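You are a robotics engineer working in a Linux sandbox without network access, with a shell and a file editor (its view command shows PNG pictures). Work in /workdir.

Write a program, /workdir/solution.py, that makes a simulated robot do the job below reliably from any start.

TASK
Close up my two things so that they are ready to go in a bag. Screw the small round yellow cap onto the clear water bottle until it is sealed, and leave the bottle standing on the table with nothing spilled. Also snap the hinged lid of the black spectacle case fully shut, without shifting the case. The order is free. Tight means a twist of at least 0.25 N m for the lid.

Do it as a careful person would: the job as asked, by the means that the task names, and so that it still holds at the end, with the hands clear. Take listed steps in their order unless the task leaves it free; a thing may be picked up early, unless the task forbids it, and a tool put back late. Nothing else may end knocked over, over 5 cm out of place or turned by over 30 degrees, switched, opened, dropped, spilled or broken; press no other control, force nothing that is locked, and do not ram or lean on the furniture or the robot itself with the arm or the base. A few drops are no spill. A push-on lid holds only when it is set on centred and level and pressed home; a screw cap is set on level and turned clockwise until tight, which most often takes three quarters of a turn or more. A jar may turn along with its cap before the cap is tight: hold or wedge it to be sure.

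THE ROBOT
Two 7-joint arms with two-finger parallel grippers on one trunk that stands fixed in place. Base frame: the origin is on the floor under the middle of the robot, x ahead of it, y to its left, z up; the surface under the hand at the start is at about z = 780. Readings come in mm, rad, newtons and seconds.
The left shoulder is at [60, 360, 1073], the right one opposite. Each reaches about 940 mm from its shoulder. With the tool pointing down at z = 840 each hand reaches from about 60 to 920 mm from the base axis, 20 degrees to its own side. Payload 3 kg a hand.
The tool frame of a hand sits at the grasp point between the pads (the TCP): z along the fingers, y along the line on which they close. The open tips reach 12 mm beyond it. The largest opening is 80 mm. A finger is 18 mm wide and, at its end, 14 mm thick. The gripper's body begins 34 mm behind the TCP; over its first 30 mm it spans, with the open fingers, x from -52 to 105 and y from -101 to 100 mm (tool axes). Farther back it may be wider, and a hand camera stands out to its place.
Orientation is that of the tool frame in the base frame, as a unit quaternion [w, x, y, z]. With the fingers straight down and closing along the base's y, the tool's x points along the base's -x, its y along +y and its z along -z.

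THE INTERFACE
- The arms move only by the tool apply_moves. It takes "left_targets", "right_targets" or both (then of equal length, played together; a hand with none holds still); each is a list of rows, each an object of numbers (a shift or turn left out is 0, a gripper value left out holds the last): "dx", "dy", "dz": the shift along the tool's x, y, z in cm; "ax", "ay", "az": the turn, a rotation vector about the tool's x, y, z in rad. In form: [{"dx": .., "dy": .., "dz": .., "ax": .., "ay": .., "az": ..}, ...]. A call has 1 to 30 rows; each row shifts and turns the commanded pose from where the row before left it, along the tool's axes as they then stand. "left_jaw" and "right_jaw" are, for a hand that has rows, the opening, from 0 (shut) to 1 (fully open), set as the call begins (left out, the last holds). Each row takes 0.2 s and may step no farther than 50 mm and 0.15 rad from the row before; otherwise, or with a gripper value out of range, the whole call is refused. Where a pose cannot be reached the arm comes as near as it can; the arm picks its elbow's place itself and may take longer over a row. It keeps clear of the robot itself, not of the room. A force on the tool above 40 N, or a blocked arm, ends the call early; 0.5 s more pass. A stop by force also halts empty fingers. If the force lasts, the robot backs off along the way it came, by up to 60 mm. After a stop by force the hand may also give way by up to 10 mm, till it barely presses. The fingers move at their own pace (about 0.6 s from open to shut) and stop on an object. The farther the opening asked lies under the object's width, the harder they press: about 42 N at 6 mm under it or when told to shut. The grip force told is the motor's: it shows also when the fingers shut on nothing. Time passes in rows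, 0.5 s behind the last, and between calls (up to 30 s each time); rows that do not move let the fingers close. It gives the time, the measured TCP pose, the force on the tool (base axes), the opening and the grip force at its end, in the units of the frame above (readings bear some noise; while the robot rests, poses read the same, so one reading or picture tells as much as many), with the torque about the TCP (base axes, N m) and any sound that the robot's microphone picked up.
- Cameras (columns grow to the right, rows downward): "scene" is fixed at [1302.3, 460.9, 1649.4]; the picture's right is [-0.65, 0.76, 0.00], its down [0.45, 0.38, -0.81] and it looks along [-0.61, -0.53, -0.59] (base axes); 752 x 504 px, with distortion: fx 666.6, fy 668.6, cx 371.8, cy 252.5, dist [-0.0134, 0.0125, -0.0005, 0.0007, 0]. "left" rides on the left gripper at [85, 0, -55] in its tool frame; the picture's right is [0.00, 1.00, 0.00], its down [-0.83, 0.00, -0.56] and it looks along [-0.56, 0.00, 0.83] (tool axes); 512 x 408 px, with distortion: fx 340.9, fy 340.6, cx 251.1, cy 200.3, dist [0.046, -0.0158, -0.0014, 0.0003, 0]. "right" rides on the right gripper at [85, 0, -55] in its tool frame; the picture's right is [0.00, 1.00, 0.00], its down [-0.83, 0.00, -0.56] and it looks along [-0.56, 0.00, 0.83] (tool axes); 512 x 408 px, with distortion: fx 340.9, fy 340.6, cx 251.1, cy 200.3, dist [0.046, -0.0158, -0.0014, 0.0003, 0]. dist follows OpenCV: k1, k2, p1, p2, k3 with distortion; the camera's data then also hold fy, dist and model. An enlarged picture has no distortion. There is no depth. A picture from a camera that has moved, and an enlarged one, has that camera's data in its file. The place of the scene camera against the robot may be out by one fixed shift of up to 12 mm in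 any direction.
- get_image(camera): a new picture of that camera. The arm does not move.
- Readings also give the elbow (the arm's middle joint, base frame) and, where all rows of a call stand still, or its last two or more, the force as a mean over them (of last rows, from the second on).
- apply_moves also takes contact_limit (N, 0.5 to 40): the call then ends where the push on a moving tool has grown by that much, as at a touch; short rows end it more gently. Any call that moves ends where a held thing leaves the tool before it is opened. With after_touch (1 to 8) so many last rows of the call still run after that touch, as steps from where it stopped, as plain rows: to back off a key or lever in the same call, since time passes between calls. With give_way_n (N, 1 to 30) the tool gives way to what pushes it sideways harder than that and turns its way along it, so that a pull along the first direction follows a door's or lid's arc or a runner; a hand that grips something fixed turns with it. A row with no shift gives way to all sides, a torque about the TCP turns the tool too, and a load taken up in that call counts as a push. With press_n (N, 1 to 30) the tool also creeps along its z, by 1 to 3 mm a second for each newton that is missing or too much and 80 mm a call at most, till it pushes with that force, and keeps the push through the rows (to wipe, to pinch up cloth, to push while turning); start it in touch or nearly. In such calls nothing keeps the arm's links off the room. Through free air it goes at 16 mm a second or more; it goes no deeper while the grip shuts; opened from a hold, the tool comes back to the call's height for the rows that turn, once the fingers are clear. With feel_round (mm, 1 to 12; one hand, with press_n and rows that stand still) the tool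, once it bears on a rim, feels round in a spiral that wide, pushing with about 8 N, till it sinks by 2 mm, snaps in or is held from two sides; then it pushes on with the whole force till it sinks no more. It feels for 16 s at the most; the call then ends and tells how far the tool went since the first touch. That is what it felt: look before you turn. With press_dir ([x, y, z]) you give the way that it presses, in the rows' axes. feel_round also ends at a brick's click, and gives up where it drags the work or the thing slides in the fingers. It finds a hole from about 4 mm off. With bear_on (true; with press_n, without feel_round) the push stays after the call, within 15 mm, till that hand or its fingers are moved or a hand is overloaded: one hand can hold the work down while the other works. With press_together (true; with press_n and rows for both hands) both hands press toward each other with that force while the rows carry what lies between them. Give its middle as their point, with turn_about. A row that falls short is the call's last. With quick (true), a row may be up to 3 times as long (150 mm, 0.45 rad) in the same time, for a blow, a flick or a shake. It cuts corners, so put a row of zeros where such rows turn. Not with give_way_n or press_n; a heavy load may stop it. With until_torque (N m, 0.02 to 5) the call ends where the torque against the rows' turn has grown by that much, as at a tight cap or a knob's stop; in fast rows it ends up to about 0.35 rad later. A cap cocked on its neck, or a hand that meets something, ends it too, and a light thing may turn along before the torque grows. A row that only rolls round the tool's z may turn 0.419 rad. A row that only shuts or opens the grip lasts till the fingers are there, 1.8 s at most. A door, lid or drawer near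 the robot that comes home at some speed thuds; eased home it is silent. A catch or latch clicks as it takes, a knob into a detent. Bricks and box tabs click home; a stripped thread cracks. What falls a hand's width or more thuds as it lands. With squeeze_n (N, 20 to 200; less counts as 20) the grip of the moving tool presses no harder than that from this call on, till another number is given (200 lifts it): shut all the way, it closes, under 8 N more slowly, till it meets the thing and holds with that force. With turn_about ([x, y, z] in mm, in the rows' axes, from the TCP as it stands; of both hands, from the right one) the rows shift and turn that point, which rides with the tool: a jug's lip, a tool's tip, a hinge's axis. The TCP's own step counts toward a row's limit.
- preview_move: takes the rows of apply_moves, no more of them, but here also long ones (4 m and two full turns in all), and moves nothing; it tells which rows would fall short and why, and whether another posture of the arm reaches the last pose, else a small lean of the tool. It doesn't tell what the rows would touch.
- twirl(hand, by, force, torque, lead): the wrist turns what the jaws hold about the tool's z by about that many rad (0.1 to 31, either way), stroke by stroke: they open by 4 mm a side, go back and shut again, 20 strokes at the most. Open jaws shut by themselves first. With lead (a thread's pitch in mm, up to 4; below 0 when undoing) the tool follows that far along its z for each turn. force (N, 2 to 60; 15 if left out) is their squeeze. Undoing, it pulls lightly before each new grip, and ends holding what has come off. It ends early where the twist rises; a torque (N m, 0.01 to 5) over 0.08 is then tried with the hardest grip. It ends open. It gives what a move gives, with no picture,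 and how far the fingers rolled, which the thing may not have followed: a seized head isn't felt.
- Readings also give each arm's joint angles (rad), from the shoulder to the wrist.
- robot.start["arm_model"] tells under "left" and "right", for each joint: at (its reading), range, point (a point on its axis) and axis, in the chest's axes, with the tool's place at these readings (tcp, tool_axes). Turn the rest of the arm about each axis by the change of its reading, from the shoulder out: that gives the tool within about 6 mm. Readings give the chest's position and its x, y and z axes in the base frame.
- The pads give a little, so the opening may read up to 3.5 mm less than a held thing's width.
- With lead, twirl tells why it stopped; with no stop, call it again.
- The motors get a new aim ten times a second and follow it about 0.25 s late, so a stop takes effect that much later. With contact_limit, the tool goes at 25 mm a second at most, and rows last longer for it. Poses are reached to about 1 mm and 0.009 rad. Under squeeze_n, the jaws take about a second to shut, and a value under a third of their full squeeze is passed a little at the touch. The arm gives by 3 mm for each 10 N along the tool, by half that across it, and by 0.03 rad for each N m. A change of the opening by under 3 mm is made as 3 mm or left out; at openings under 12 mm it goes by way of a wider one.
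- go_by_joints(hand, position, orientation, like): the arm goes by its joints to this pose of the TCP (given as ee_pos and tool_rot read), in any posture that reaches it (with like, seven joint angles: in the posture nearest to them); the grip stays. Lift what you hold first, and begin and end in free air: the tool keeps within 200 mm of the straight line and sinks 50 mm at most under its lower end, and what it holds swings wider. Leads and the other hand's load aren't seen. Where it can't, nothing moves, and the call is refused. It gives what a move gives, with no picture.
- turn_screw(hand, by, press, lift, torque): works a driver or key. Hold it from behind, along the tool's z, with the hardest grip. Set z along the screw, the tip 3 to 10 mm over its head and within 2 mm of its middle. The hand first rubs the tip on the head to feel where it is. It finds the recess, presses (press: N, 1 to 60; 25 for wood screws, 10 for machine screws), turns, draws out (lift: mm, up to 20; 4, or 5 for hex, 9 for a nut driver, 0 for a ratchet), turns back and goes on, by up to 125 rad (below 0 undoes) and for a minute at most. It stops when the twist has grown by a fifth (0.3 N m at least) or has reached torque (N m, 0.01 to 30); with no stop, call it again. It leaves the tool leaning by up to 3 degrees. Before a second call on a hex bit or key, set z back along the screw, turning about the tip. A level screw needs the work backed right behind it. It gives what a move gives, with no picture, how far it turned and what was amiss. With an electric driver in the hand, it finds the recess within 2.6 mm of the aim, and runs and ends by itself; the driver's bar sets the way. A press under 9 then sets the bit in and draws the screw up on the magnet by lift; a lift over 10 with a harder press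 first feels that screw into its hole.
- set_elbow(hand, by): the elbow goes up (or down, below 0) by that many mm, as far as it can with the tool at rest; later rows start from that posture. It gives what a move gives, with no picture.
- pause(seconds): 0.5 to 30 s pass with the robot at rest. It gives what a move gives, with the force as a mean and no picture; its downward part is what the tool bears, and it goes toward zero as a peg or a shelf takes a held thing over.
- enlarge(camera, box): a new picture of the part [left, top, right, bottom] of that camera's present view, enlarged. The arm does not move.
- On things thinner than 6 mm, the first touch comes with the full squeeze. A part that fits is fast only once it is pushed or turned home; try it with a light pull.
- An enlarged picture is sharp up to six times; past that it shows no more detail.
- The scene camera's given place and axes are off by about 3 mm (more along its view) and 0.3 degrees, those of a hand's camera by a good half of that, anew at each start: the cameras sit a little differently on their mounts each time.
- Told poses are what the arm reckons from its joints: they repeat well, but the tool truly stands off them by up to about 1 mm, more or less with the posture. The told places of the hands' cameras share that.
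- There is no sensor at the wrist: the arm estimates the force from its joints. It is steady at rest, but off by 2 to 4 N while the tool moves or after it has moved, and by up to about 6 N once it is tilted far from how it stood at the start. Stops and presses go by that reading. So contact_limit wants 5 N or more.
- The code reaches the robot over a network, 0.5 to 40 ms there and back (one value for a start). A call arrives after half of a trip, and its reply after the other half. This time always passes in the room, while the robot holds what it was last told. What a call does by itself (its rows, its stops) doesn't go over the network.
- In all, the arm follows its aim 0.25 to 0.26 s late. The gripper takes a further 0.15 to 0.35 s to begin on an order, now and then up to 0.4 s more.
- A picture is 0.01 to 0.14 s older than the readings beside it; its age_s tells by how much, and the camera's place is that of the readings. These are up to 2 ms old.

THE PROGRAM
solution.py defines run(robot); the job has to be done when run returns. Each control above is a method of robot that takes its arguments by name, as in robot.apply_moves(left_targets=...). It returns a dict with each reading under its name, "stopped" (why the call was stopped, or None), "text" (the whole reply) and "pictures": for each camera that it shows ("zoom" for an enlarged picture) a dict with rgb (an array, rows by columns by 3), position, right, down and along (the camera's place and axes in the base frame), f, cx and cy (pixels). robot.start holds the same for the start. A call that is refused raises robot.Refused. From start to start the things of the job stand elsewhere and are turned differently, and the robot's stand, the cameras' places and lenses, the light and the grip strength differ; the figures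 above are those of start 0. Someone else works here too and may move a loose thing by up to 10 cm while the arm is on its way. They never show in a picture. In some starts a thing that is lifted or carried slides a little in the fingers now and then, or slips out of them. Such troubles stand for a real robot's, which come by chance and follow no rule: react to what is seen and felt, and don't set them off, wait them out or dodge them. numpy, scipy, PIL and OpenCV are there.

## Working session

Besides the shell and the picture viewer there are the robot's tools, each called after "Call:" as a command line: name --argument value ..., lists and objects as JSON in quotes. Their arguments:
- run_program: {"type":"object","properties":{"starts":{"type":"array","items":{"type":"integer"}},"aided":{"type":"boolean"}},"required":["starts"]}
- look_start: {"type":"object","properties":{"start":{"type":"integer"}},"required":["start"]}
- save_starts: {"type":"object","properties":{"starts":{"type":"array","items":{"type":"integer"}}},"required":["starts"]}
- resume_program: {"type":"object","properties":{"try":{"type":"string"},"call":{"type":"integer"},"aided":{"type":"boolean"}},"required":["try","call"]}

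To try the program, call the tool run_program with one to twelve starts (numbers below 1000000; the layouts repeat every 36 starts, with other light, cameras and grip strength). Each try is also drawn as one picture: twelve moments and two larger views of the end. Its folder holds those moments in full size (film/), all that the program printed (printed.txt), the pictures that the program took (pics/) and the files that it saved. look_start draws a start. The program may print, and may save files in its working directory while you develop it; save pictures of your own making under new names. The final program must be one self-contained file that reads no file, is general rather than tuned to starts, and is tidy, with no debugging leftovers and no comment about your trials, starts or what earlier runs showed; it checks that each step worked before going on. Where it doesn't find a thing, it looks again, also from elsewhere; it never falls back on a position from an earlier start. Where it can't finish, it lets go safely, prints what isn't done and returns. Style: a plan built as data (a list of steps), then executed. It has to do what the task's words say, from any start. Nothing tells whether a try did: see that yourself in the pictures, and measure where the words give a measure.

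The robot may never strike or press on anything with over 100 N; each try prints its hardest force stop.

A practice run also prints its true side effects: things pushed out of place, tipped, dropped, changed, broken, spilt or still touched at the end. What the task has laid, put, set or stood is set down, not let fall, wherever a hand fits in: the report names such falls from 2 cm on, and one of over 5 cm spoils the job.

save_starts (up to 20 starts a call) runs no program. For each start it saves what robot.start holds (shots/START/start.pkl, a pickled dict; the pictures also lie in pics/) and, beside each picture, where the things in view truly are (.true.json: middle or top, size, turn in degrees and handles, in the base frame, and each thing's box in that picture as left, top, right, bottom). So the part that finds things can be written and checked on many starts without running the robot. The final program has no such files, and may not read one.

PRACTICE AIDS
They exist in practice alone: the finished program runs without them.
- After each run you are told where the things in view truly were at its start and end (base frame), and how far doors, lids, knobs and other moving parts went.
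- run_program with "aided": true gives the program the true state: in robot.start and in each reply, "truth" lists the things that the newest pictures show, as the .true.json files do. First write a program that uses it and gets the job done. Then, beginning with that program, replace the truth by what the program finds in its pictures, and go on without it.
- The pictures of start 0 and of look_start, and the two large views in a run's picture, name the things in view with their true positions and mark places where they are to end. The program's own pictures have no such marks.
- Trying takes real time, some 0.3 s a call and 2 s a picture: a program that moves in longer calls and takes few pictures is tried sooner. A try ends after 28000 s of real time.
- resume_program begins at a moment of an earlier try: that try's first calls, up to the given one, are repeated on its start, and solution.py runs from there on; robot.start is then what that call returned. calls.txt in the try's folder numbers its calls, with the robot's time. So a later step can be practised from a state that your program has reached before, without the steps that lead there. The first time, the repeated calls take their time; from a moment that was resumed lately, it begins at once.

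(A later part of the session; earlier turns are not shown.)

```bash
cd /workdir && cat src/e_motion.py src/f_routes.py
```

```text
# ---------------------------------------------------------------- the hands

class Hand:
    """One arm of the robot: its readings, the pose it was last told, and its moves."""

    def __init__(self, side, robot, readings):
        self.side, self.robot, self.readings = side, robot, readings
        self.arm = Arm(side, robot.start)
        self.aim = self.pose
        self.heard = ""

    def read(self, name):
        return np.array(self.readings[f"{self.side}_{name}"], float)

    @property
    def pose(self):
        return self.read("ee_pos"), Rotation.from_quat(np.roll(self.read("tool_rot"), -1)).as_matrix()

    @property
    def posture(self):
        return self.read("joint angles")

    @property
    def width(self):
        return float(self.read("width"))

    @property
    def downward(self):
        """Straight down, in the tool's axes."""
        return (-UP @ self.aim[1]).tolist()

    @property
    def looks_down(self):
        return (self.pose[1] @ CAMERA_AXIS)[2] < 0

    def call(self, name, **arguments):
        try:
            reply = getattr(self.robot, name)(**arguments)
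        except self.robot.Refused as refusal:
            raise Setback(f"{name} was refused: {refusal}") from refusal
        self.readings.update(reply)
        self.heard += "".join(line for line in reply["text"].splitlines() if "heard" in line)
        return reply

    def play(self, rows, **options):
        reply = self.call("apply_moves", **{f"{self.side}_targets": rows}, **options)
        if reply["stopped"] or "press_n" in options:
            self.aim = self.pose
        return reply["stopped"]

    def attempt(self, poses, step=35.0, turn=0.12, **options):
        """Goes through the poses in straight lines; returns why it was stopped, if it was."""
        way = [self.aim]
        for pose in poses:
            way += between(way[-1], pose, step, turn)
        for i in range(0, len(way) - 1, 30):
            part = way[i:i + 31]
            rows = [dict(zip(("dx", "dy", "dz", "ax", "ay", "az"),
                             map(float, [*(a[1].T @ (b[0] - a[0]) / 10), *rotvec(a[1].T @ b[1])])))
                    for a, b in zip(part, part[1:])]
            self.aim = part[-1]
            stopped = self.play(rows, **options)
            if stopped:
                return stopped
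        return None

    def move(self, poses, **options):
        stopped = self.attempt(poses, **options)
        if not stopped and np.linalg.norm(self.pose[0] - self.aim[0]) > 7:
            self.aim, stopped = self.pose, "it fell short"
        if stopped:
            raise Setback(f"the {self.side} hand was stopped: {stopped}")

    def open(self, width=FULL_OPENING):
        self.play([{}], **{f"{self.side}_jaw": width / FULL_OPENING})

    def grip(self, force, width=0.0):
        """Closes towards that width with no more than that force; returns the width it comes to."""
        self.play([{}], **{f"{self.side}_jaw": width / FULL_OPENING}, squeeze_n=force)
        return self.width

    def swing(self, pose, posture):
        """Goes by the joints, through free air."""
        quaternion = np.roll(Rotation.from_matrix(pose[1]).as_quat(), 1)
        reply = self.call("go_by_joints", hand=self.side, position=pose[0].tolist(),
                          orientation=quaternion.tolist(), like=posture.tolist())
        self.aim = self.pose
        if reply["stopped"]:
            raise Setback(f"the {self.side} arm was stopped: {reply['stopped']}")


# ---------------------------------------------------------------- routes: the ways to do each thing

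BACK_OFF = 55.0                             # how far a hand comes and goes along its fingers
NECK_GRIP, CAPPED_GRIP = RING_TOP, RING_TOP + 6       # heights at which the bottle is carried
CARRY_LIFT, CARRY_STRETCH, CARRY_REACH = 8.0, 32.0, 912.0
SHOULDER_GRIP = TABLE + 172                 # height of the hold on the bottle: lower down its wall is too thin
SHOULDER_SHORT = 4.0                        # from the TCP to the bottle's axis, in that hold
TIP_OVER_TABLE = 2.2
OVER_CAP = 7.1                              # the TCP over the middle of a cap on the bottle
CAP_OPENING = 52.0
STROKE, STROKE_STEPS = 1.0, 7               # how far the cap is turned in one grip, and in how many steps
# tilts of the tool between which a cap can be turned over on the desk; below zero the camera is the lower side
TUMBLES = [(-25, 55), (50, -30), (0, 45), (10, 55), (-25, 25), (45, 0), (20, -28), (35, 35)]
LID_LOW = 66 * DEG                          # from here on the lid can be pressed down from above


def way_in(pose):
    return [raised(backed(pose, BACK_OFF)), backed(pose, BACK_OFF), pose]


def way_out(pose):
    return way_in(pose)[1::-1]


def tip_depth(R):
    """How far the fingertips reach below the TCP."""
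    return FINGERTIP * -R[2, 2] + FINGER_HALF_WIDTH * abs(R[2, 0])


def leaning_tools(arm, place, tilts, turns):
    """(cost, rotation) of tools that close level: upright all round, or leaning away from the shoulder."""
    out = bearing(arm.shoulder, place)
    tools = [(abs(turn) / 200, tool(out + turn * DEG)) for turn in range(-180, 180, 30)]
    for tilt in tilts:
        tools += [(0.3 + tilt / 15 + abs(turn) / 60 + roll / 4, tool(out + turn * DEG, tilt * DEG, roll))
                  for turn in turns for roll in (0.0, math.pi)]
    return tools


def carry_routes(arm, path, height):
    """Onto the bottle's neck, along the path just off the table without turning it, down, and away."""
    routes = []
    for cost, R in leaning_tools(arm, path[0], (10, 20, 30, 38, 46, 54), (-30, -15, 0, 15, 30)):
        put = (point(path[-1], height), R)
        carry = [(point(xy, height + CARRY_LIFT), R) for xy in path]
        routes.append(Route(cost, [*way_in((point(path[0], height), R)), *carry, put, *way_out(put)]))
    return routes


def off_table(place, R):
    """The pose, raised if need be until the fingertips are just off the table."""
    return point(place, max(place[2], TABLE + TIP_OVER_TABLE + tip_depth(R))), R


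def cap_grip(cap, R):
    return off_table(cap.centre - 0.5 * FINGERTIP * R[:, 2], R)


def fingers_fit(grip, shapes):
    """Whether the open fingers find room there."""
    places = [(0, side * (CAP_OPENING / 2 + y), z) for side in (1, -1) for y, z in ((7, 5), (17, -25))]
    return distance_to(shapes, grip[0] + places @ grip[1].T).min() > 14


def cap_routes(arm, cap, bottle, shapes, holding):
    """Onto the cap, up, and over to above the bottle's mouth: kept level, and swivelled to clear the hand that holds."""
    routes, swing = [], bearing(arm.shoulder, bottle) - bearing(arm.shoulder, cap)
    for cost, R in leaning_tools(arm, cap, (6, 12, 20, 28, 36), (-45, -20, 0, 20, 45)):
        grip = cap_grip(cap, R)
        if not fingers_fit(grip, shapes):
            continue
        for swivel in (0, -20, 20, -40, 40, -60, 60):
            turn = rot((swing + swivel * DEG) * UP)
            seat = (point(bottle, CAP_SEATED) + turn @ (grip[0] - cap.centre), turn @ R)
            if fingers_fit(seat, holding):
                over = (seat[0] + 30 * UP, seat[1])
                lifted = [backed(grip, BACK_OFF), raised(backed(grip, BACK_OFF), over[0][2])]
                routes.append(Route(cost + abs(swivel) / 100, [*way_in(grip), *lifted, over, seat]))
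                break
    return routes


def tumble_routes(arm, cap, spots, shapes):
    """Onto the cap, low over the desk to one of the spots, round the line between the pads, and down.

    That takes it from upside down to its side, and from there to top up. From far out it may only be fetched.
    """
    flat, routes = cap.tilt > 135 * DEG, []
    yaws = np.arange(-180, 180, 30) * DEG if flat else [cap.yaw, cap.yaw + math.pi]
    for yaw, (before, after), (rank, spot) in itertools.product(yaws, TUMBLES, enumerate(spots)):
        grip = cap_grip(cap, tool(yaw, before * DEG, math.pi))
        for put_yaw in (yaw, *(bearing(arm.shoulder, spot) + turn * DEG for turn in (-60, 0, 60))):
            R = tool(put_yaw, after * DEG, math.pi)
            turn = R @ grip[1].T
            axis = turn @ cap.axes[:, 2]
            gain = (cap.tilt - math.atan2(math.hypot(axis[0], axis[1]), axis[2])) / DEG
            fetched = before == after and not flat and apart(spot, cap) > 40
            if (fetched or gain > (79 if flat else 44)) and fingers_fit(grip, shapes):
                put = off_table(point(spot, TABLE + cap_depth(axis) + 1.5) + turn @ (grip[0] - cap.centre), R)
                stages = [grip[1], tool(yaw, 0, math.pi), tool(put_yaw, 0, math.pi), R]
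                lifted = [raised(grip, TABLE + 35), *((point(spot, TABLE + 35), stage) for stage in stages)]
                cost = rank / 4 + abs(math.remainder(put_yaw - yaw, 2 * math.pi)) / 3 - gain / 8
                routes.append(Route(cost, [*way_in(grip), *lifted, put, *way_out(put)]))
    return routes


def lift_off_routes(cap, spots, holding):
    """Upright onto a cap on the bottle, closing across its lean, and down to one of these spots on the desk."""
    routes = []
    for turn, skew in itertools.product((0, math.pi), (0, -0.4, 0.4, -0.8, 0.8)):
        grip = (point(cap, CAP_SEATED + OVER_CAP), tool(cap.yaw + turn + skew))
        for (rank, spot), swivel in itertools.product(enumerate(spots), (0, -1, 1)):
            put = off_table(point(spot, TABLE), rot(swivel * UP) @ grip[1])
            if fingers_fit(grip, holding):
                cost = 5 * abs(skew) + (rank + abs(swivel)) / 5
                routes.append(Route(cost, [*way_in(grip), backed(grip, BACK_OFF), *way_in(put)]))
    return routes


def hold_grip(bottle, R):
    return backed((point(bottle, SHOULDER_GRIP), R), SHOULDER_SHORT)


def hold_route(bottle, R):
    """Down beside the bottle and up to it; its last part, where the hand closes in, isn't listed."""
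    grip = hold_grip(bottle, R)
    return Route(0.0, [*way_in(grip)[:2], backed(grip, 25)])


def hold_tools(arm):
    """Level, with the camera underneath, from the arm's own side or from behind."""
    return [tool(arm.inward * yaw * DEG, math.pi / 2) for yaw in range(0, 121, 15)]


def screwed(pose, bottle, angle):
    """The pose turned clockwise about the bottle's axis, and down with the cap's thread."""
    turn, axis = rot(-angle * UP), point(bottle, 0)
    return axis + turn @ (pose[0] - axis) - CAP_PITCH * angle / (2 * math.pi) * UP, turn @ pose[1]


def screw_routes(cap, hold, holding):
    """Onto the cap on the bottle and round by one stroke, with the fingers either side of the hand that holds."""
    routes = []
    for tilt, swivel, roll in itertools.product((0, 10, 20, 30), (0, -15, 15, -30, 30), (0.0, math.pi)):
        grip = cap_grip(cap, tool(bearing(hold[:, 2], (0, 0)) + STROKE / 2 + swivel * DEG, tilt * DEG, roll))
        stroke = [screwed(grip, cap, angle) for angle in np.linspace(0, STROKE, 4)]
        if all(fingers_fit(pose, holding) for pose in stroke):
            routes.append(Route(tilt / 15 + abs(swivel) / 60 + roll / 6, [*way_in(grip), *stroke[1:]]))
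    return routes


def swing_route(case, goal, roll, along, lead):
    """Astride the lid's wall, round its hinge to the goal, and off it. Far out, the hand leads the lid a little."""
    side = np.array([[0, 0, 1], [roll, 0, 0], [0, roll, 0]], float)
    stages = [Case(*values) for values in np.linspace(case._replace(angle=case.angle - lead), goal, 10)]
    arc = [(stage.on_lid(*LID_PINCH, along), stage.lid_axes(stage.angle - LID_PINCH_SLOPE) @ side) for stage in stages]
    wall = case.on_lid(*LID_PINCH, along)
    grip = (point((wall + arc[0][0]) / 2, wall[2]), arc[0][1])
    cost = lead / (3 * DEG) + abs(along) / 40 + max(0.0, goal.angle - 54 * DEG) / (6 * DEG)
    return Route(cost, [*way_in(grip), *arc, *way_out(arc[-1])])


def swing_routes(case, place):
    """Ways to bring the lid low and leave the case at this place."""
    goals = [Case(place.x, place.y, case.yaw, min(case.angle, end * DEG)) for end in (54, 60)]
    return [swing_route(case, goal, roll, along, lead * DEG) for goal in goals for roll in (1, -1)
            for along in (0, 25, -25) for lead in (0, 3, 6, 9, 12, 16, 22, 30) if case.angle - lead * DEG >= goal.angle]


def press_routes(arm, case):
    """Shut fingertips on the lid's crest, round the hinge with it all the way down."""
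    tools = [(0.0, tool(case.yaw + turn * DEG)) for turn in (90, -90)]
    tools += [(1 + cost, R) for cost, R in leaning_tools(arm, case, (8, 16, 24, 32), (0,))]
    tips = [case.on_lid(*LID_CREST, angle=angle) + (2 + 4.5 * angle) * case.axes[:, 0]
            for angle in np.linspace(case.angle + 6 * DEG, 0, 14)]
    routes = []
    for cost, R in tools:
        arc = [(point(tip - FINGERTIP * R[:, 2], tip[2] + tip_depth(R)), R) for tip in tips]
        routes.append(Route(cost, [*way_in(arc[0]), *arc[1:]]))
    return routes


# ---------------------------------------------------------------- the desk top

class DeskTop:
    """A map of the bare wood, on which the bottle may stand or be carried."""

    CELL = 4.0

    def __init__(self):
        self.grid = desk_grid(self.CELL, TABLE)
        self.places = self.grid.reshape(-1, 3)[:, :2]
        self.bare, self.covered = np.zeros((2, *self.grid.shape[:2]), bool)

    def update(self, views, solids):
        """Takes over what the views show beside these solids."""
        shown, covered = np.zeros_like(self.bare), np.zeros_like(self.bare)
        for view in views:
            pixels = view.project(self.grid)
            clear = view.sample(cv2.erode(view.without(solids).clear, np.ones((7, 7))), pixels) > 0.9
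            shown |= clear
            covered |= clear & (view.sample(view.maps["wood"], pixels) < 0.5)
        _, patches, stats, _ = cv2.connectedComponentsWithStats(covered.astype(np.uint8))
        covered &= stats[patches, cv2.CC_STAT_AREA] > 5
        self.bare, self.covered = np.where(shown, [~covered, covered], [self.bare, self.covered])

    def distance(self, xy):
        return np.hypot(self.grid[..., 0] - xy[0], self.grid[..., 1] - xy[1])

    def free(self, xy, radius):
        """Takes the desk under a thing of this radius as bare, and what the thing hides close by."""
        distance = self.distance(xy)
        self.bare |= (distance < radius + 12) | ((distance < 2.6 * radius) & ~self.covered)

    def clutter(self, xy):
        """Low shapes on what lies on the desk near this place."""
        covered = np.maximum.accumulate(self.bare, axis=0) & self.covered & (self.distance(xy) < 240)
        return [ball(place, 26) for place in self.grid[::7, ::7][covered[::7, ::7]]]

    def room(self, shapes):
        """For each cell, how far it is from the desk's edge, from other things and from the shapes."""
        room = cv2.distanceTransform(np.pad(self.bare, 1).astype(np.uint8), cv2.DIST_L2, 5)[1:-1, 1:-1] * self.CELL
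        return np.minimum.reduce([room] + [distance_to(shapes, self.grid + z * UP) for z in range(10, 130, 20)])

    def best(self, scores, count):
        """The cells of the lowest finite scores, well apart."""
        scores, cells = scores.copy(), []
        while len(cells) < count and np.isfinite(scores.min()):
            cells.append(int(np.argmin(scores)))
            scores[self.distance(self.places[cells[-1]]) < 35] = np.inf
        return cells

    def spots(self, arm, near, shapes):
        """Bare places near that one, within the arm's easy reach, that a straight way over the desk leads to."""
        room = self.room(shapes)
        scores = 3 * np.maximum(0, self.distance(arm.shoulder) - 700) + self.distance(near) / 2 - 2 * np.minimum(room, 90)
        spots = self.places[self.best(np.where(room > 50, scores, np.inf), 30)]
        ways = [room.flat[[np.argmin(self.distance(xy)) for xy in np.linspace(near[:2], spot, 12)]] for spot in spots]
        return [spot for spot, way in zip(spots, ways) if way.min() >= min(35, way[0] - 2)][:5]

    def paths(self, start, room, allowed):
        """The cost of carrying the bottle to each cell, and a function that gives the path there."""
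        cells = np.arange(room.size).reshape(room.shape)
        first = int(np.argmin(self.distance(start)))
        allowed = allowed & (room >= min(BOTTLE_RADIUS + 5, room.flat[first] - 1))
        toll = (1 + (np.maximum(0, BOTTLE_RADIUS + 35 - room) / 8) ** 2).ravel()
        edges = []
        for step in ((0, 1), (1, 0), (1, 1), (1, -1), (1, 2), (2, 1), (1, -2), (2, -1)):
            both = allowed & np.roll(allowed, step, (0, 1))
            a, b = cells[both], np.roll(cells, step, (0, 1))[both]
            edges.append((self.CELL * math.hypot(*step) * (toll[a] + toll[b]) / 2, a, b))
        weight, a, b = map(np.concatenate, zip(*edges))
        cost, before = dijkstra(csr_matrix((weight, (a, b)), (room.size, room.size)), False, first, True)

        def path_to(cell):
            chain = [cell]
            while chain[-1] != first:
                chain.append(before[chain[-1]])
            places = np.vstack([start, self.places[chain[::-1]]])
            run = np.append(0, np.cumsum(np.linalg.norm(np.diff(places, axis=0), axis=1)))
            stops = np.linspace(0, run[-1], 1 + max(1, math.ceil(run[-1] / CARRY_STRETCH)))
            return list(np.column_stack([np.interp(stops, run, places[:, i]) for i in (0, 1)]))
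        return cost.reshape(room.shape), path_to
```

```bash
cd /workdir && sed -n 1,330p src/g_job.py
```

```text
# ---------------------------------------------------------------- the job

# where the hands wait and look from, as (position, yaw, tilt) of the left one; the right one mirrors it
LOOKOUTS = [((450, 275, 1300), -0.5, 0.18), ((640, 380, 1300), -1.3, 0.0), ((430, 210, 1330), 0.15, 0.0)]
SHUT_LID = 10 * DEG                         # a lid that was pressed home looks no wider open than this
TIGHT = ((3, 0.38), (12, 0.30))             # the cap is tight once so many steps have borne so many N m on average
TRIES = {"looking": 3, "room": 8, "case": 4, "cap": 12, "bottle": 10, "return": 8, "checking": 2}

Hold = namedtuple("Hold", "cost hand R posture")


class Job:
    """What is known of the things, and the steps that close them up."""

    def __init__(self, robot):
        readings = dict(robot.start)
        self.hands = self.left, self.right = [Hand(side, robot, readings) for side in ("left", "right")]
        self.eyes, self.desk = Eyes(robot, self.hands), DeskTop()
        self.tries = dict(TRIES)
        self.case = self.bottle = self.cap = None       # as last seen
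        self.home = None                                # where the bottle stood, while it stands elsewhere
        self.case_home = None                           # where the case lay before it was touched
        self.holder = None                              # the hand that holds the bottle
        self.cap_in_hand = self.way_down = None         # where a held cap sits in the tool frame; its way to the desk
        self.surveyed = self.snapped = self.seated = self.tightened = False
        self.vain_turns = 0                             # how often the cap was turned without coming tight

    # ------------------------------------------------------------ how things stand

    @property
    def case_shut(self):
        return self.snapped and self.case is not None and self.case.angle < SHUT_LID

    @property
    def case_to_do(self):
        return self.case is not None and not self.case_shut and self.tries["case"] > 0

    @property
    def case_place(self):
        """Where the case is to stay: where it first lay, unless someone has moved it."""
        return self.case_home if self.case_home and apart(self.case, self.case_home) < 25 else self.case

    @property
    def capped(self):
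        return self.cap is not None and self.cap.on_bottle

    @property
    def cap_overturned(self):
        return self.cap is not None and not self.capped and self.cap.tilt > 0

    @property
    def sealed(self):
        return self.tightened and self.capped

    @property
    def bottle_to_do(self):
        found = self.bottle is not None and self.cap is not None
        return found and not self.sealed and self.tries["bottle"] > 0 and (self.tries["cap"] > 0 or not self.cap_overturned)

    def undone(self):
        checks = [(self.case_shut, "the spectacle case is not snapped shut"),
                  (self.sealed, "the bottle is not sealed"),
                  (self.home is None, "the bottle is not back where it stood"),
                  (self.holder is None, "a hand is still at the bottle")]
        return [words for done, words in checks if not done]

    def other(self, hand):
        return self.right if hand is self.left else self.left

    def nearest_first(self, place):
        return sorted(self.hands, key=lambda hand: apart(hand.arm.shoulder, place))

    def things(self, bottle):
        """The shapes of the case, and of the bottle if it stood there."""
        return (self.case.shapes() if self.case else []) + ([] if bottle is None else bottle_shapes(bottle))

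    def holding(self):
        """The shapes of the arm that holds the bottle."""
        return self.holder.arm.shapes(self.holder.posture)

    def obstacles(self, hand, case=True, bottle=True):
        other = self.other(hand)
        shapes = other.arm.shapes(other.posture) + (self.things(None) if case else [])
        return shapes + (bottle_shapes(self.bottle) if bottle and self.bottle is not None else [])

    # ------------------------------------------------------------ looking

    def look(self, *things):
        """Looks with both cameras and notes where the things are; returns the views and what wasn't found."""
        views, found = [self.eyes.look(hand) for hand in self.hands if hand.looks_down], {}
        if "bottle" in things:
            found["bottle"], cap = self.eyes.find_bottle(views, self.bottle)
            if found["bottle"] is not None:
                self.bottle = found["bottle"]
                self.cap = cap if cap or self.capped else self.cap
        screens = [] if self.bottle is None else bottle_solids(self.bottle)
        if "case" in things:
            found["case"] = find_case([view.without(screens) for view in views], self.case)
            self.case = found["case"] or self.case
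        if "cap" in things and not self.capped:
            found["cap"] = self.eyes.find_cap(views, screens, self.cap)
            self.cap = found["cap"] or self.cap
        return views, [thing for thing, sighting in found.items() if sighting is None]

    def require(self, thing, *others):
        if thing in self.look(thing, *others)[1]:
            raise Setback(f"the {thing} is not to be seen")

    def survey(self):
        """Finds the things afresh, from further lookouts if need be, and maps the bare desk."""
        missing, views = ["bottle", "case", "cap"], []
        for lookout in LOOKOUTS:
            self.park(*self.hands, lookout=lookout)
            more, missing = self.look(*missing, *(["bottle"] if missing == ["cap"] else []))
            views += more
            if not missing:
                break
        for thing in missing:
            setattr(self, thing, None)
        solids = (case_solids(self.case) if self.case else []) + (cap_solids(self.cap) if self.cap else [])
        self.desk.update(views, solids + ([] if self.bottle is None else bottle_solids(self.bottle)))
        for place, radius in ((self.bottle, BOTTLE_RADIUS), (self.cap, CAP_RADIUS)):
            if place is not None:
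                self.desk.free(place, radius)
        self.park(*self.hands)
        self.surveyed = True

    # ------------------------------------------------------------ coming and going

    def park(self, *hands, lookout=LOOKOUTS[0]):
        """Takes the hands to their lookouts; one that finds the other in its way goes second."""
        (place, yaw, tilt), waiting = lookout, list(hands)
        for hand in 2 * hands:
            side = 1 if hand is self.left else -1
            pose = (np.array(place, float) * [1, side, 1], tool(side * yaw, tilt))
            if hand in waiting and not alike(pose, hand.pose):
                planned = plan(hand.arm, [Route(0.0, [pose])], self.obstacles(hand), SLIGHT, now=hand.posture)
                if planned is None:
                    continue
                hand.swing(pose, planned.posture)
            waiting = [other for other in waiting if other is not hand]
        if waiting:
            raise Setback(f"the {waiting[0].side} hand has no way to its lookout")

    def leave(self, hand):
        """Draws the hand back along its fingers and up into free air."""
        if hand.pose[0][2] < TRAVEL_HEIGHT - 10:
            hand.move(way_out(hand.pose))

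    def come_over(self, hand, thing, routes, watch, seeds=UPRIGHT_SEEDS, in_sight=True, **ignored):
        """Goes to the start of the best route, looks again, and returns that route's poses as they now lie."""
        for _ in range(3):
            planned = plan(hand.arm, routes(), self.obstacles(hand, **ignored), SLIGHT, seeds, hand.posture)
            if planned is None:
                break
            hand.swing(planned.route.poses[0], planned.posture)
            (self.require if in_sight else self.look)(thing, *watch)
            near = [route for route in routes() if alike(route.poses[0], hand.pose)]
            planned = plan(hand.arm, near, self.obstacles(hand, **ignored), BARE, [hand.posture])
            if planned is not None:
                return planned.route.poses
        raise Setback(f"the {hand.side} hand has no way to the {thing}")

    def come_near(self, hand, thing, *arguments, **options):
        """As come_over; then goes down to just short of the thing and sees that it is still there."""
        poses = self.come_over(hand, thing, *arguments, **options)
        hand.move(poses[:2])
        before = getattr(self, thing)
        self.look(thing)
        if apart(getattr(self, thing), before) > 12:
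            raise Setback(f"the {thing} has been moved")
        setattr(self, thing, before)
        return poses

    def lay_cap_down(self):
        """Takes a cap that is still in the hand down to the desk, until it touches."""
        hand, self.cap_in_hand = self.other(self.holder), None
        if hand.grip(25) > CAP_RADIUS:
            hand.move([raised(hand.pose), *self.way_down[:2], backed(self.way_down[2], 20)])
            hand.attempt(self.way_down[2:3], step=5, contact_limit=7)
        hand.open(CAP_OPENING)
        self.leave(hand)

    def release(self, hand):
        """Opens the hand and takes it away to its lookout."""
        hand.open(max(hand.width, CAP_OPENING))
        self.holder = None if hand is self.holder else self.holder
        self.leave(hand)
        self.park(hand)

    def withdraw(self):
        """Puts down what the hands hold and takes them into free air, as far as they will go."""
        if self.cap_in_hand is not None:
            with contextlib.suppress(Setback):
                self.lay_cap_down()
        for hand in sorted(self.hands, key=lambda hand: hand is self.holder):
            with contextlib.suppress(Setback):
                self.release(hand)
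        self.surveyed = False

    # ------------------------------------------------------------ which hand does what

    def case_hand(self, bottle, least):
        """A hand that can close the case while the bottle stands there."""
        shapes = [] if bottle is None else bottle_shapes(bottle)
        low = self.case._replace(angle=min(self.case.angle, LID_LOW))
        for hand in self.nearest_first(self.case):
            work = [press_routes(hand.arm, low)] + ([swing_routes(self.case, self.case)] if self.case.angle > LID_LOW else [])
            if all(plan(hand.arm, routes, shapes, least) for routes in work):
                return hand
        return None

    def best_tumble(self, bottle, least):
        """A hand that can turn the cap over while the bottle stands there, and the spots to do it at."""
        shapes = self.things(bottle) + self.desk.clutter(self.cap)
        for hand in self.nearest_first(self.cap):
            spots = self.desk.spots(hand.arm, self.cap, self.things(bottle))
            if plan(hand.arm, tumble_routes(hand.arm, self.cap, spots, shapes), shapes, least):
                return hand, spots
        return None

    def best_hold(self, bottle, least):
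        """A hold on the bottle for one hand that leaves the other room to fetch the cap and screw it on."""
        shapes = bottle_shapes(bottle) + (self.case._replace(angle=0.0).shapes() if self.case else [])
        around, choices = shapes + self.desk.clutter(bottle), []
        for hand in self.hands:
            arm, other = hand.arm, self.other(hand).arm

            def cost_of_work(R, holding):
                work = [screw_routes(Cap(*bottle, CAP_SEATED, 0.0, 0.0), R, holding)]
                work += [] if self.capped else [cap_routes(other, Cap.lying(*self.cap[:2]), bottle, shapes, holding)]
                plans = (plan(other, routes, shapes + holding, least) for routes in work)
                return sum(each.cost if each else math.inf for each in plans)
            if cost_of_work(tool(arm.inward * 75 * DEG, math.pi / 2), []) == math.inf:
                continue
            holds = [plan(arm, [hold_route(bottle, R)], around, least, OVERTURNED_SEEDS) for R in hold_tools(arm)]
            for hold in sorted(filter(None, holds), key=lambda hold: hold.cost):
                R = hold.route.poses[0][1]
                held, _ = arm.solve([hold.final_posture], *hold_grip(bottle, R), 12)
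                cost = hold.cost + cost_of_work(R, arm.shapes(held[0]))
                if cost < math.inf and arm.spare(held, [])[0] > least - BARE:
                    choices.append(Hold(cost, hand, R, hold.posture))
                    break
        return min(choices, key=lambda hold: hold.cost, default=None)

    def workable(self, bottle, least):
        """Whether the hands can do all that is due while the bottle stands there."""
        if self.case_to_do and not self.case_hand(bottle, least) and self.case_hand(None, least):
            return False
        best = self.best_tumble if self.cap_overturned else self.best_hold
        return not self.bottle_to_do or best(bottle, least) is not None

    # ------------------------------------------------------------ moving the bottle

    def carries(self, score):
        """Yields the hand and the path for each way to carry the bottle, to the places of the lowest score first."""
        cap = [] if self.cap is None or self.capped else [ball(self.cap.centre, CAP_RADIUS)]
        room, options = self.desk.room(self.things(None) + cap), []
        for hand in self.hands:
            far = apart(self.bottle, hand.arm.shoulder)
            cost, path_to = self.desk.paths(self.bottle, room, self.desk.distance(hand.arm.shoulder) < max(CARRY_REACH, far + 4))
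            scores = score(cost, room) + 0.3 * max(0.0, far - 750)
            options += [(scores.flat[cell], hand, path_to(cell)) for cell in self.desk.best(scores, 16)]
        for _, hand, path in sorted(options, key=lambda option: option[0]):
            if plan(hand.arm, carry_routes(hand.arm, path, NECK_GRIP), self.things(None), ENOUGH):
                yield hand, path

    def carry(self, hand, path):
        """Takes the bottle by its neck along the path, just off the table, and stands it down."""
        def routes():
            if apart(self.bottle, path[0]) > 15:
                raise Setback("the bottle has been moved")
            return carry_routes(hand.arm, [self.bottle, *path[1:]], CAPPED_GRIP if self.capped else NECK_GRIP)
        hand.open(60)
        poses = self.come_near(hand, "bottle", routes, ("case", "cap"), bottle=False)
        hand.move(poses[2:3], step=15)
        if not 20 < hand.grip(60) < 37:
            raise Setback("the fingers missed the bottle's neck")
        self.home = self.bottle if self.home is None else self.home

        def neck_sag():
            drop = sag(self.eyes.look(hand), hand.pose[0] - (poses[2][0][2] - RING_FOOT) * UP)
            if drop is None:
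                raise Setback("the bottle's neck is not to be seen between the fingers")
            return drop
        at_rest = neck_sag()
        try:
            hand.move(poses[3:4], step=4)
            for pose in poses[4:-3]:
                hand.move([pose], step=11)
                self.bottle = hand.pose[0][:2]
                if abs(neck_sag() - at_rest) > 3:
                    raise Setback("the bottle slid in the fingers")
        finally:
            hand.attempt([(point(hand.aim[0], poses[2][0][2] - 2), hand.aim[1])], step=2, contact_limit=6)
        hand.open(60)
        self.leave(hand)
        self.require("bottle")
        if apart(self.bottle, path[-1]) > 12:
            raise Setback("the bottle didn't come to stand where it should")
        hand.open()
        self.park(hand)

    def make_room(self):
        """Brings the bottle to where the hands can work, unless it stands there already."""
        def score(cost, room):
            scores = []
            for hand in self.hands:
                holding, capping = (self.desk.distance(each.arm.shoulder) for each in (hand, self.other(hand)))
                wants = [holding - 850, capping - 740, 85 - room]
                if self.cap is not None and not self.capped:
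                    beyond = (self.desk.grid[..., 1] - self.cap.y) * hand.arm.inward
                    wants += [130 - self.desk.distance(self.cap), beyond + 30]
                allowed = (room > BOTTLE_RADIUS + 28) & (holding < 905) & (capping < 850)
                scores.append(np.where(allowed, 0.7 * cost + 2 * np.maximum(0, wants).sum(axis=0), np.inf))
            return np.minimum(*scores)
        if self.workable(self.bottle, ENOUGH):
            return
        ways = list(self.carries(score))
        for least, (hand, path) in itertools.product((AMPLE, ENOUGH + 2), ways):
            if self.workable(path[-1], least):
                return self.carry(hand, path)
        if ways and apart(self.bottle, ways[0][1][-1]) > 60:
            self.carry(*ways[0])
        raise Setback("the bottle doesn't stand at a fitting place")

    def put_back(self):
        def score(cost, room):
            away = self.desk.distance(self.home)
            return np.where(np.isfinite(cost) & (away < 45), 10 * away + 8 * np.maximum(0, BOTTLE_RADIUS + 14 - room), np.inf)
```

```bash
cd /workdir && sed -n 330,640p src/g_job.py; cat src/z_log.py
```

```text
            return np.where(np.isfinite(cost) & (away < 45), 10 * away + 8 * np.maximum(0, BOTTLE_RADIUS + 14 - room), np.inf)
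        if apart(self.bottle, self.home) > 20:
            self.survey()
            way = None if self.bottle is None else next(self.carries(score), None)
            if way is None:
                raise Setback("there is no way to carry the bottle back")
            self.carry(*way)
        self.home = None

    # ------------------------------------------------------------ the case

    def hand_for_case(self):
        hand = self.case_hand(self.bottle, SLIGHT + 2)
        if hand is None:
            raise Setback("neither hand has a way to the case")
        self.park(self.other(hand))
        return hand

    def swing_lid(self):
        """Pinches the upright lid and brings it forward; pushing it there would slide the case."""
        hand = self.hand_for_case()
        for _ in range(2):
            hand.open(64)
            poses = self.come_near(hand, "case", lambda: swing_routes(self.case, self.case_place), ("bottle",), case=False)
            self.case_home = self.case_place
            hand.move(poses[2:3], step=15)
            if not 1.5 < hand.grip(30) < 16:
                raise Setback("the fingers missed the lid's wall")
            hand.move(poses[3:-2], step=6, turn=0.06)
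            hand.open(52)
            hand.move(poses[-2:], step=25)
            self.park(hand)
            self.case = self.case_home._replace(angle=55 * DEG)
            self.require("case")
            if self.case.angle > LID_LOW:
                raise Setback("the lid didn't come along")
            if apart(self.case, self.case_place) < 6:
                break

    def case_drift(self, hand, angle):
        """How far the case under this hand has strayed from its place, if that is worth minding."""
        seen = find_case([self.eyes.look(hand)], self.case._replace(angle=angle)) or self.case_home
        return (point(seen, 0) - point(self.case_home, 0)) * (2.5 < apart(seen, self.case_home) < 25)

    def press_lid(self):
        """Presses the lid down with the fingertips, steering the case by eye, and ever harder until its catch clicks."""
        hand = self.hand_for_case()
        hand.open(0)
        poses = self.come_near(hand, "case", lambda: press_routes(hand.arm, self.case), ("bottle",), case=False)
        hand.heard, self.case_home = "", self.case_place
        hand.move(poses[2:3], step=15)
        steer = np.zeros(3)
        for first, last, still_open in ((3, 7, 0.77), (7, 10, 0.51), (10, 13, 0.26)):
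            hand.attempt([(p + steer, R) for p, R in poses[first:last]], step=5)
            steer = np.clip(steer - self.case_drift(hand, still_open * self.case.angle), -8, 8)
        hand.attempt([(p + steer, R) for p, R in poses[13:]], step=5)
        for force in (8, 18, 30):
            hand.play([{}] * 6, press_n=force, press_dir=hand.downward)
            if "click" in hand.heard:
                break
        self.snapped = hand.pose[0][2] < poses[-1][0][2] + 3
        drift = self.case_drift(hand, 0.0)
        if drift.any():
            hand.attempt([(hand.aim[0] - drift, hand.aim[1])], step=1.5, press_n=8, press_dir=hand.downward)
        self.leave(hand)
        hand.open()
        self.park(hand)
        self.case = self.case._replace(angle=0.0)
        self.require("case")
        if not self.case_shut:
            raise Setback("the lid didn't stay down")

    # ------------------------------------------------------------ the cap and the bottle

    def grip_cap(self, hand, routes):
        """Closes the fingers on the cap where it lies; returns the poses of the route taken."""
        hand.open(CAP_OPENING)
        poses = self.come_over(hand, "cap", routes, ("case",), in_sight=False)
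        hand.move(poses[:2])
        before = self.cap
        self.require("cap")
        if apart(self.cap, before) > 10 or self.cap.axes[:, 2] @ before.axes[:, 2] < math.cos(15 * DEG):
            raise Setback("the cap doesn't lie as it did")
        poses[2] = cap_grip(self.cap, poses[2][1])
        hand.move([backed(poses[2], 25), poses[2]], step=15)
        if abs(hand.grip(25) - 2 * CAP_RADIUS) > 4.5:
            raise Setback("the fingers missed the cap")
        return poses

    def right_cap(self):
        """Turns the cap on the desk, a quarter turn at a time, until its top is up."""
        for _ in range(4):
            hand, spots = self.best_tumble(self.bottle, SLIGHT + 2) or (None, None)
            if hand is None:
                raise Setback("neither hand has room to turn the cap over")
            self.park(self.other(hand))
            poses = self.grip_cap(hand, lambda: tumble_routes(hand.arm, self.cap, spots, self.things(self.bottle)))
            hand.move(poses[3:-3], step=20, turn=0.15)
            hand.attempt(poses[-3:-2], step=4, contact_limit=7)
            hand.open(CAP_OPENING)
            hand.move(poses[-2:], step=25)
            self.cap = None
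            self.park(hand)
            self.require("cap")
            if not self.cap_overturned:
                return
        raise Setback("the cap still doesn't lie top up")

    def hold_bottle(self):
        hold, planned_for = self.best_hold(self.bottle, SLIGHT + 2), self.bottle
        if hold is None:
            raise Setback("the hands have no room at the bottle")
        hand = hold.hand

        def routes():
            if apart(self.bottle, planned_for) > 15:
                raise Setback("the bottle has been moved")
            return [hold_route(self.bottle, hold.R)]
        self.park(self.other(hand))
        hand.open()
        self.come_near(hand, "bottle", routes, ("case", "cap"), [hold.posture], in_sight=False)
        hand.move([hold_grip(self.bottle, hold.R)], step=10)
        if not 32 < hand.grip(60) < 48:
            raise Setback("the fingers missed the bottle's shoulder")
        self.holder = hand

    def lift_cap_off(self):
        """Takes a cap that sits badly off the bottle and lays it on the desk."""
        hand = self.other(self.holder)
        spots = self.desk.spots(hand.arm, self.bottle, self.things(self.bottle))

        def routes():
            if not self.capped:
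                raise Setback("the cap is no longer on the bottle")
            return lift_off_routes(self.cap, spots, self.holding())
        hand.open(CAP_OPENING)
        poses = self.come_over(hand, "bottle", routes, ())
        hand.move(poses[:3], step=15)
        self.cap, self.cap_in_hand, self.way_down = None, np.zeros(3), poses[-3:]
        self.lay_cap_down()
        self.require("cap", "bottle")
        if self.capped or self.cap_overturned:
            raise Setback("the cap didn't come to lie top up on the desk")

    def take_cap(self):
        hand = self.other(self.holder)

        def routes():
            if self.cap_overturned:
                raise Setback("the cap doesn't lie top up")
            return cap_routes(hand.arm, self.cap, self.bottle, self.things(self.bottle), self.holding())
        poses = self.grip_cap(hand, routes)
        held = fit([self.eyes.look(hand)], STILL_CAP._replace(side=1), [*self.cap[:2], 0, 0], (5, 2, 1.5))
        if held.quality < 0.6:
            raise Setback("the cap is not to be seen between the fingers")
        self.cap_in_hand = (Cap.lying(*held.values).centre - hand.pose[0]) @ hand.pose[1]
        self.cap, self.way_down = None, poses[:3]
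        R = poses[-1][1]
        hand.move([*poses[3:5], self.cap_pose(self.bottle, 24, R), self.cap_pose(self.bottle, 3, R)], step=45, turn=0.15)

    def cap_pose(self, place, gap, R):
        """The pose that brings the held cap to this place, with that gap over the bottle's rim."""
        return point(place, CAP_ON_RIM + gap) - R @ self.cap_in_hand, R

    def seat_cap(self):
        """Centres the cap over the mouth by eye, and presses it onto the neck."""
        hand = self.other(self.holder)
        view, R = self.eyes.look(hand), hand.aim[1]
        middle = hand.pose[0] + R @ self.cap_in_hand
        drop = sag(view, middle - CAP_HEIGHT / 2 * UP)
        if drop is None or drop > 10:
            raise Setback("the cap no longer sits in the fingers")
        if drop > 1.5:
            self.cap_in_hand = self.cap_in_hand - drop * UP @ R
        ring = fit([self.eyes.closer(view, point(self.bottle, MOUTH))], RING, self.bottle, (5, 2, 1.5))
        if ring.quality < 0.6 or ring.seen < 0.25:
            raise Setback("the bottle's neck is not to be seen under the cap")
        self.bottle = ring.values
        hand.move([self.cap_pose(middle, 3, R), self.cap_pose(self.bottle, 2.5, R), self.cap_pose(self.bottle, 1, R)], step=6)
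        low_enough = self.cap_pose(self.bottle, CAP_SEATED + 2 - CAP_ON_RIM, R)[0][2]
        hand.play([{}] * 8, press_n=8, press_dir=hand.downward)
        if hand.pose[0][2] > low_enough:
            hand.play([{}] * 3, press_n=10, press_dir=hand.downward, feel_round=5)
        if hand.pose[0][2] > low_enough:
            raise Setback("the cap didn't go down over the neck")
        hand.open(CAP_OPENING)
        self.cap_in_hand = None
        self.leave(hand)
        self.require("bottle")
        self.seated = self.capped and self.cap.tilt == 0 and self.cap.z < CAP_SEATED + 3
        if not self.seated:
            raise Setback("the cap didn't stay level on the neck")

    def come_to_turn(self, hand):
        """Brings the open fingers round the cap on the bottle; returns the poses of a stroke from there."""
        def routes():
            if not self.capped:
                raise Setback("the cap is no longer on the bottle")
            return screw_routes(self.cap, self.holder.aim[1], self.holding())
        hand.open(CAP_OPENING)
        poses = self.come_over(hand, "bottle", routes, ())
        hand.move(poses[:3], step=15)
        return poses[2:]

    def grips(self, hand, count):
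        """Yields each time that the fingers have taken the cap anew, turned back to where they first stood."""
        start = hand.aim
        for _ in range(count):
            hand.move([(point(start[0], hand.aim[0][2]), start[1])], turn=0.15)
            if abs(hand.grip(60) - 2 * CAP_RADIUS) > 4.5:
                raise Setback("the fingers missed the cap")
            yield
            hand.open(CAP_OPENING)

    def wind_cap(self, hand):
        """Turns the cap clockwise, step by step, and tells whether it came tight.

        Single readings scatter, so the twist is a mean over both wrists and the last steps, less that with no grip.
        """
        def reading():
            return (hand.read("torque")[2] - self.holder.read("torque")[2]) / 2
        free, turning = [reading()], []
        for _ in self.grips(hand, 10):
            free.append(reading())
            for _ in range(STROKE_STEPS):
                hand.move([screwed(hand.aim, self.cap, STROKE / STROKE_STEPS)], turn=0.15)
                turning.append(reading())
                if any(len(turning) >= steps and np.mean(turning[-steps:]) - np.mean(free) > twist for steps, twist in TIGHT):
                    hand.move([screwed(hand.aim, self.cap, -0.05)])
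                    hand.open(CAP_OPENING)
                    return True
        return False

    def screw_cap(self):
        """Turns the cap until it is tight, and sees that it has come all the way down."""
        hand = self.other(self.holder)
        self.come_to_turn(hand)
        self.seated = self.cap.tilt == 0
        if not self.seated:
            raise Setback("the cap no longer sits level on the neck")
        firm = self.wind_cap(hand)
        self.leave(hand)
        self.require("bottle")
        self.tightened = firm and self.capped and self.cap.tilt == 0 and self.cap.z < CAP_TIGHT + 1.5
        if not self.tightened:
            self.vain_turns += 1
            raise Setback("the cap didn't come down tight")

    def undo_cap(self):
        """Unscrews a cap that won't come tight, so that it can be set on afresh."""
        hand = self.other(self.holder)
        hand.move([(point(pose[0], hand.aim[0][2]), pose[1]) for pose in self.come_to_turn(hand)])
        for _ in self.grips(hand, 6):
            hand.move([screwed(hand.aim, self.cap, -STROKE * part) for part in (0.5, 1)], turn=0.1)
        self.leave(hand)
        self.seated, self.vain_turns = False, 0

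    def let_go(self):
        for hand in (self.other(self.holder), self.holder):
            self.release(hand)

    def check(self):
        self.survey()
        if self.undone():
            raise Setback("; ".join(self.undone()))


# A step: what it does, the part of the job that it serves, when it is due, and the method that does it.
Step = namedtuple("Step", "words part due act")

PLAN = [
    Step("find the things", "looking", lambda job: not job.surveyed, Job.survey),
    Step("make room to work", "room", lambda job: job.bottle is not None, Job.make_room),
    Step("bring the lid forward", "case", lambda job: job.case_to_do and job.case.angle > LID_LOW, Job.swing_lid),
    Step("snap the lid shut", "case", lambda job: job.case_to_do, Job.press_lid),
    Step("turn the cap top up", "cap", lambda job: job.bottle_to_do and job.cap_overturned, Job.right_cap),
    Step("make room for the bottle", "room", lambda job: job.bottle_to_do, Job.make_room),
    Step("hold the bottle", "bottle", lambda job: job.bottle_to_do, Job.hold_bottle),
    Step("undo the cap", "bottle", lambda job: job.holder and job.capped and job.vain_turns > 1, Job.undo_cap),
    Step("lift the cap off", "bottle", lambda job: job.holder and job.capped and not job.seated, Job.lift_cap_off),
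    Step("bring the cap", "bottle", lambda job: job.holder and not job.capped, Job.take_cap),
    Step("set the cap on the neck", "bottle", lambda job: job.cap_in_hand is not None, Job.seat_cap),
    Step("screw the cap tight", "bottle", lambda job: job.holder and not job.sealed, Job.screw_cap),
    Step("let go of the bottle", "bottle", lambda job: job.holder, Job.let_go),
    Step("put the bottle back", "return", lambda job: job.home is not None and job.bottle is not None, Job.put_back),
    Step("check the result", "checking", lambda job: True, Job.check),
]


def run(robot):
    """Works through the plan; after a setback, lets go, looks afresh and takes up what is still due."""
    job = Job(robot)
    while job.tries["looking"] > 0:
        try:
            for step in PLAN:
                if job.tries[step.part] > 0 and step.due(job):
                    step.act(job)
            break
        except Setback as setback:
            print(f"Could not {step.words}: {setback}.")
            job.tries[step.part] -= 1
            job.withdraw()
    print("Not done: " + "; ".join(job.undone()) + "." if job.undone() else "The bottle is sealed and the case is shut.")
# ---------------------------------------------------------------- DEV
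import builtins, pickle
np.set_printoptions(precision=1, suppress=True, linewidth=200)
_log = open('log.txt', 'w')
def log(*a):
    _log.write(' '.join(str(x) for x in a) + '\n'); _log.flush()
def print(*a):
    log('PRINT', *a); builtins.print(*a)
def things(reply):
    t = reply.get('truth') or []
    return {x['name']: x for x in (t.get('things', []) if isinstance(t, dict) else t)}
def extra(reply):
    return [l for l in reply['text'].split('\n') if l and not l.startswith(('left_', 'right_', 'chest', 'right joints', 'left joints', 'time_s'))]
_sag = sag
def sag(*a):
    r = _sag(*a); log('     sag', r if r is None else round(r, 1)); return r
_drift = Job.case_drift
def _d(*a):
    r = _drift(*a); log('     drift', r[:2]); return r
Job.case_drift = _d
_wind = Job.wind_cap
def _w(self, hand):
    r = _wind(self, hand); log('     wound', r); return r
Job.wind_cap = _w
_call = Hand.call
def _logged(self, name, **kw):
    try: r = _call(self, name, **kw)
    except Setback as e:
        log('  !!', e); raise
    log('  %6.1f' % r['time_s'], self.side[0], name, {k: (len(v) if 'targets' in k else v) for k, v in kw.items() if k not in ('position', 'orientation', 'like', 'hand')},
        'tcp', self.pose[0], 'w', self.width, 'g', self.read('grip_force'), 'F', self.read('ft_force'), 'q', np.round(self.posture, 2).tolist(), 'Tz', r['left_torque'][2], r['right_torque'][2], *extra(r))
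    return r
Hand.call = _logged
import time as _time, traceback
def _truth(reply):
    T = things(reply); o = []
    for n, k in (('water bottle', 'B'), ('lid', 'cap'), ('spectacle case', 'case'), ('spectacle case lid', 'L')):
        if n in T: o.append('%s %s' % (k, [T[n][a] for a in ('centre', 'yaw', 'tilt', 'now') if a in T[n]]))
    return ' '.join(o)
_look = Job.look
def _l(self, *a):
    t = _time.process_time(); r = _look(self, *a)
    log('  LOOK', a, 'missing', r[1], 'case', self.case and np.array(self.case) / [1, 1, DEG, DEG], 'bottle', self.bottle, 'cap', self.cap and np.array(self.cap) / [1, 1, 1, DEG, DEG], 'cpu %.1f' % (_time.process_time() - t))
    return r
Job.look = _l
_elook = Eyes.look
def _el(self, hand):
    r = self.robot.get_image(camera=hand.side)
    if r.get('truth'): log('     truth', hand.side[0], _truth(r))
    return self.develop(hand, r['pictures'][hand.side])
Eyes.look = _el
def _wrap(step):
    def act(job):
        log('STEP', step.words); _now[0] = step.words; t = _time.process_time()
        try: step.act(job)
        finally: log('  cpu %.1f' % (_time.process_time() - t))
    return step._replace(act=act)
PLAN = [_wrap(s) for s in PLAN]

class _Proxy:
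    def __init__(self, robot):
        self._r, self.n, self.start, self.Refused = robot, 0, robot.start, robot.Refused
        self.recs, self.T = [], {}
    def __getattr__(self, name):
        def call(**kw):
            self.n += 1
            r = getattr(self._r, name)(**kw)
            if r.get('truth'): self.T.update(things(r))
            if name in ('get_image', 'enlarge'):
                self.recs.append(dict(n=self.n, name=name, cam=kw['camera'], step=_now[0], truth={k: self.T[k] for k in ('water bottle', 'lid', 'spectacle case', 'spectacle case lid') if k in self.T},
                                      fresh=list(things(r)), hands={h.side: (h.pose, h.width, h.posture) for h in _job[0].hands} if _job else None))
                pickle.dump(self.recs, open('recs.pkl', 'wb'))
            return r
        return call
_job, _now = [], ['']
_init = Job.__init__
def _i(self, robot):
    _init(self, _Proxy(robot)); _job.append(self)
Job.__init__ = _i
```

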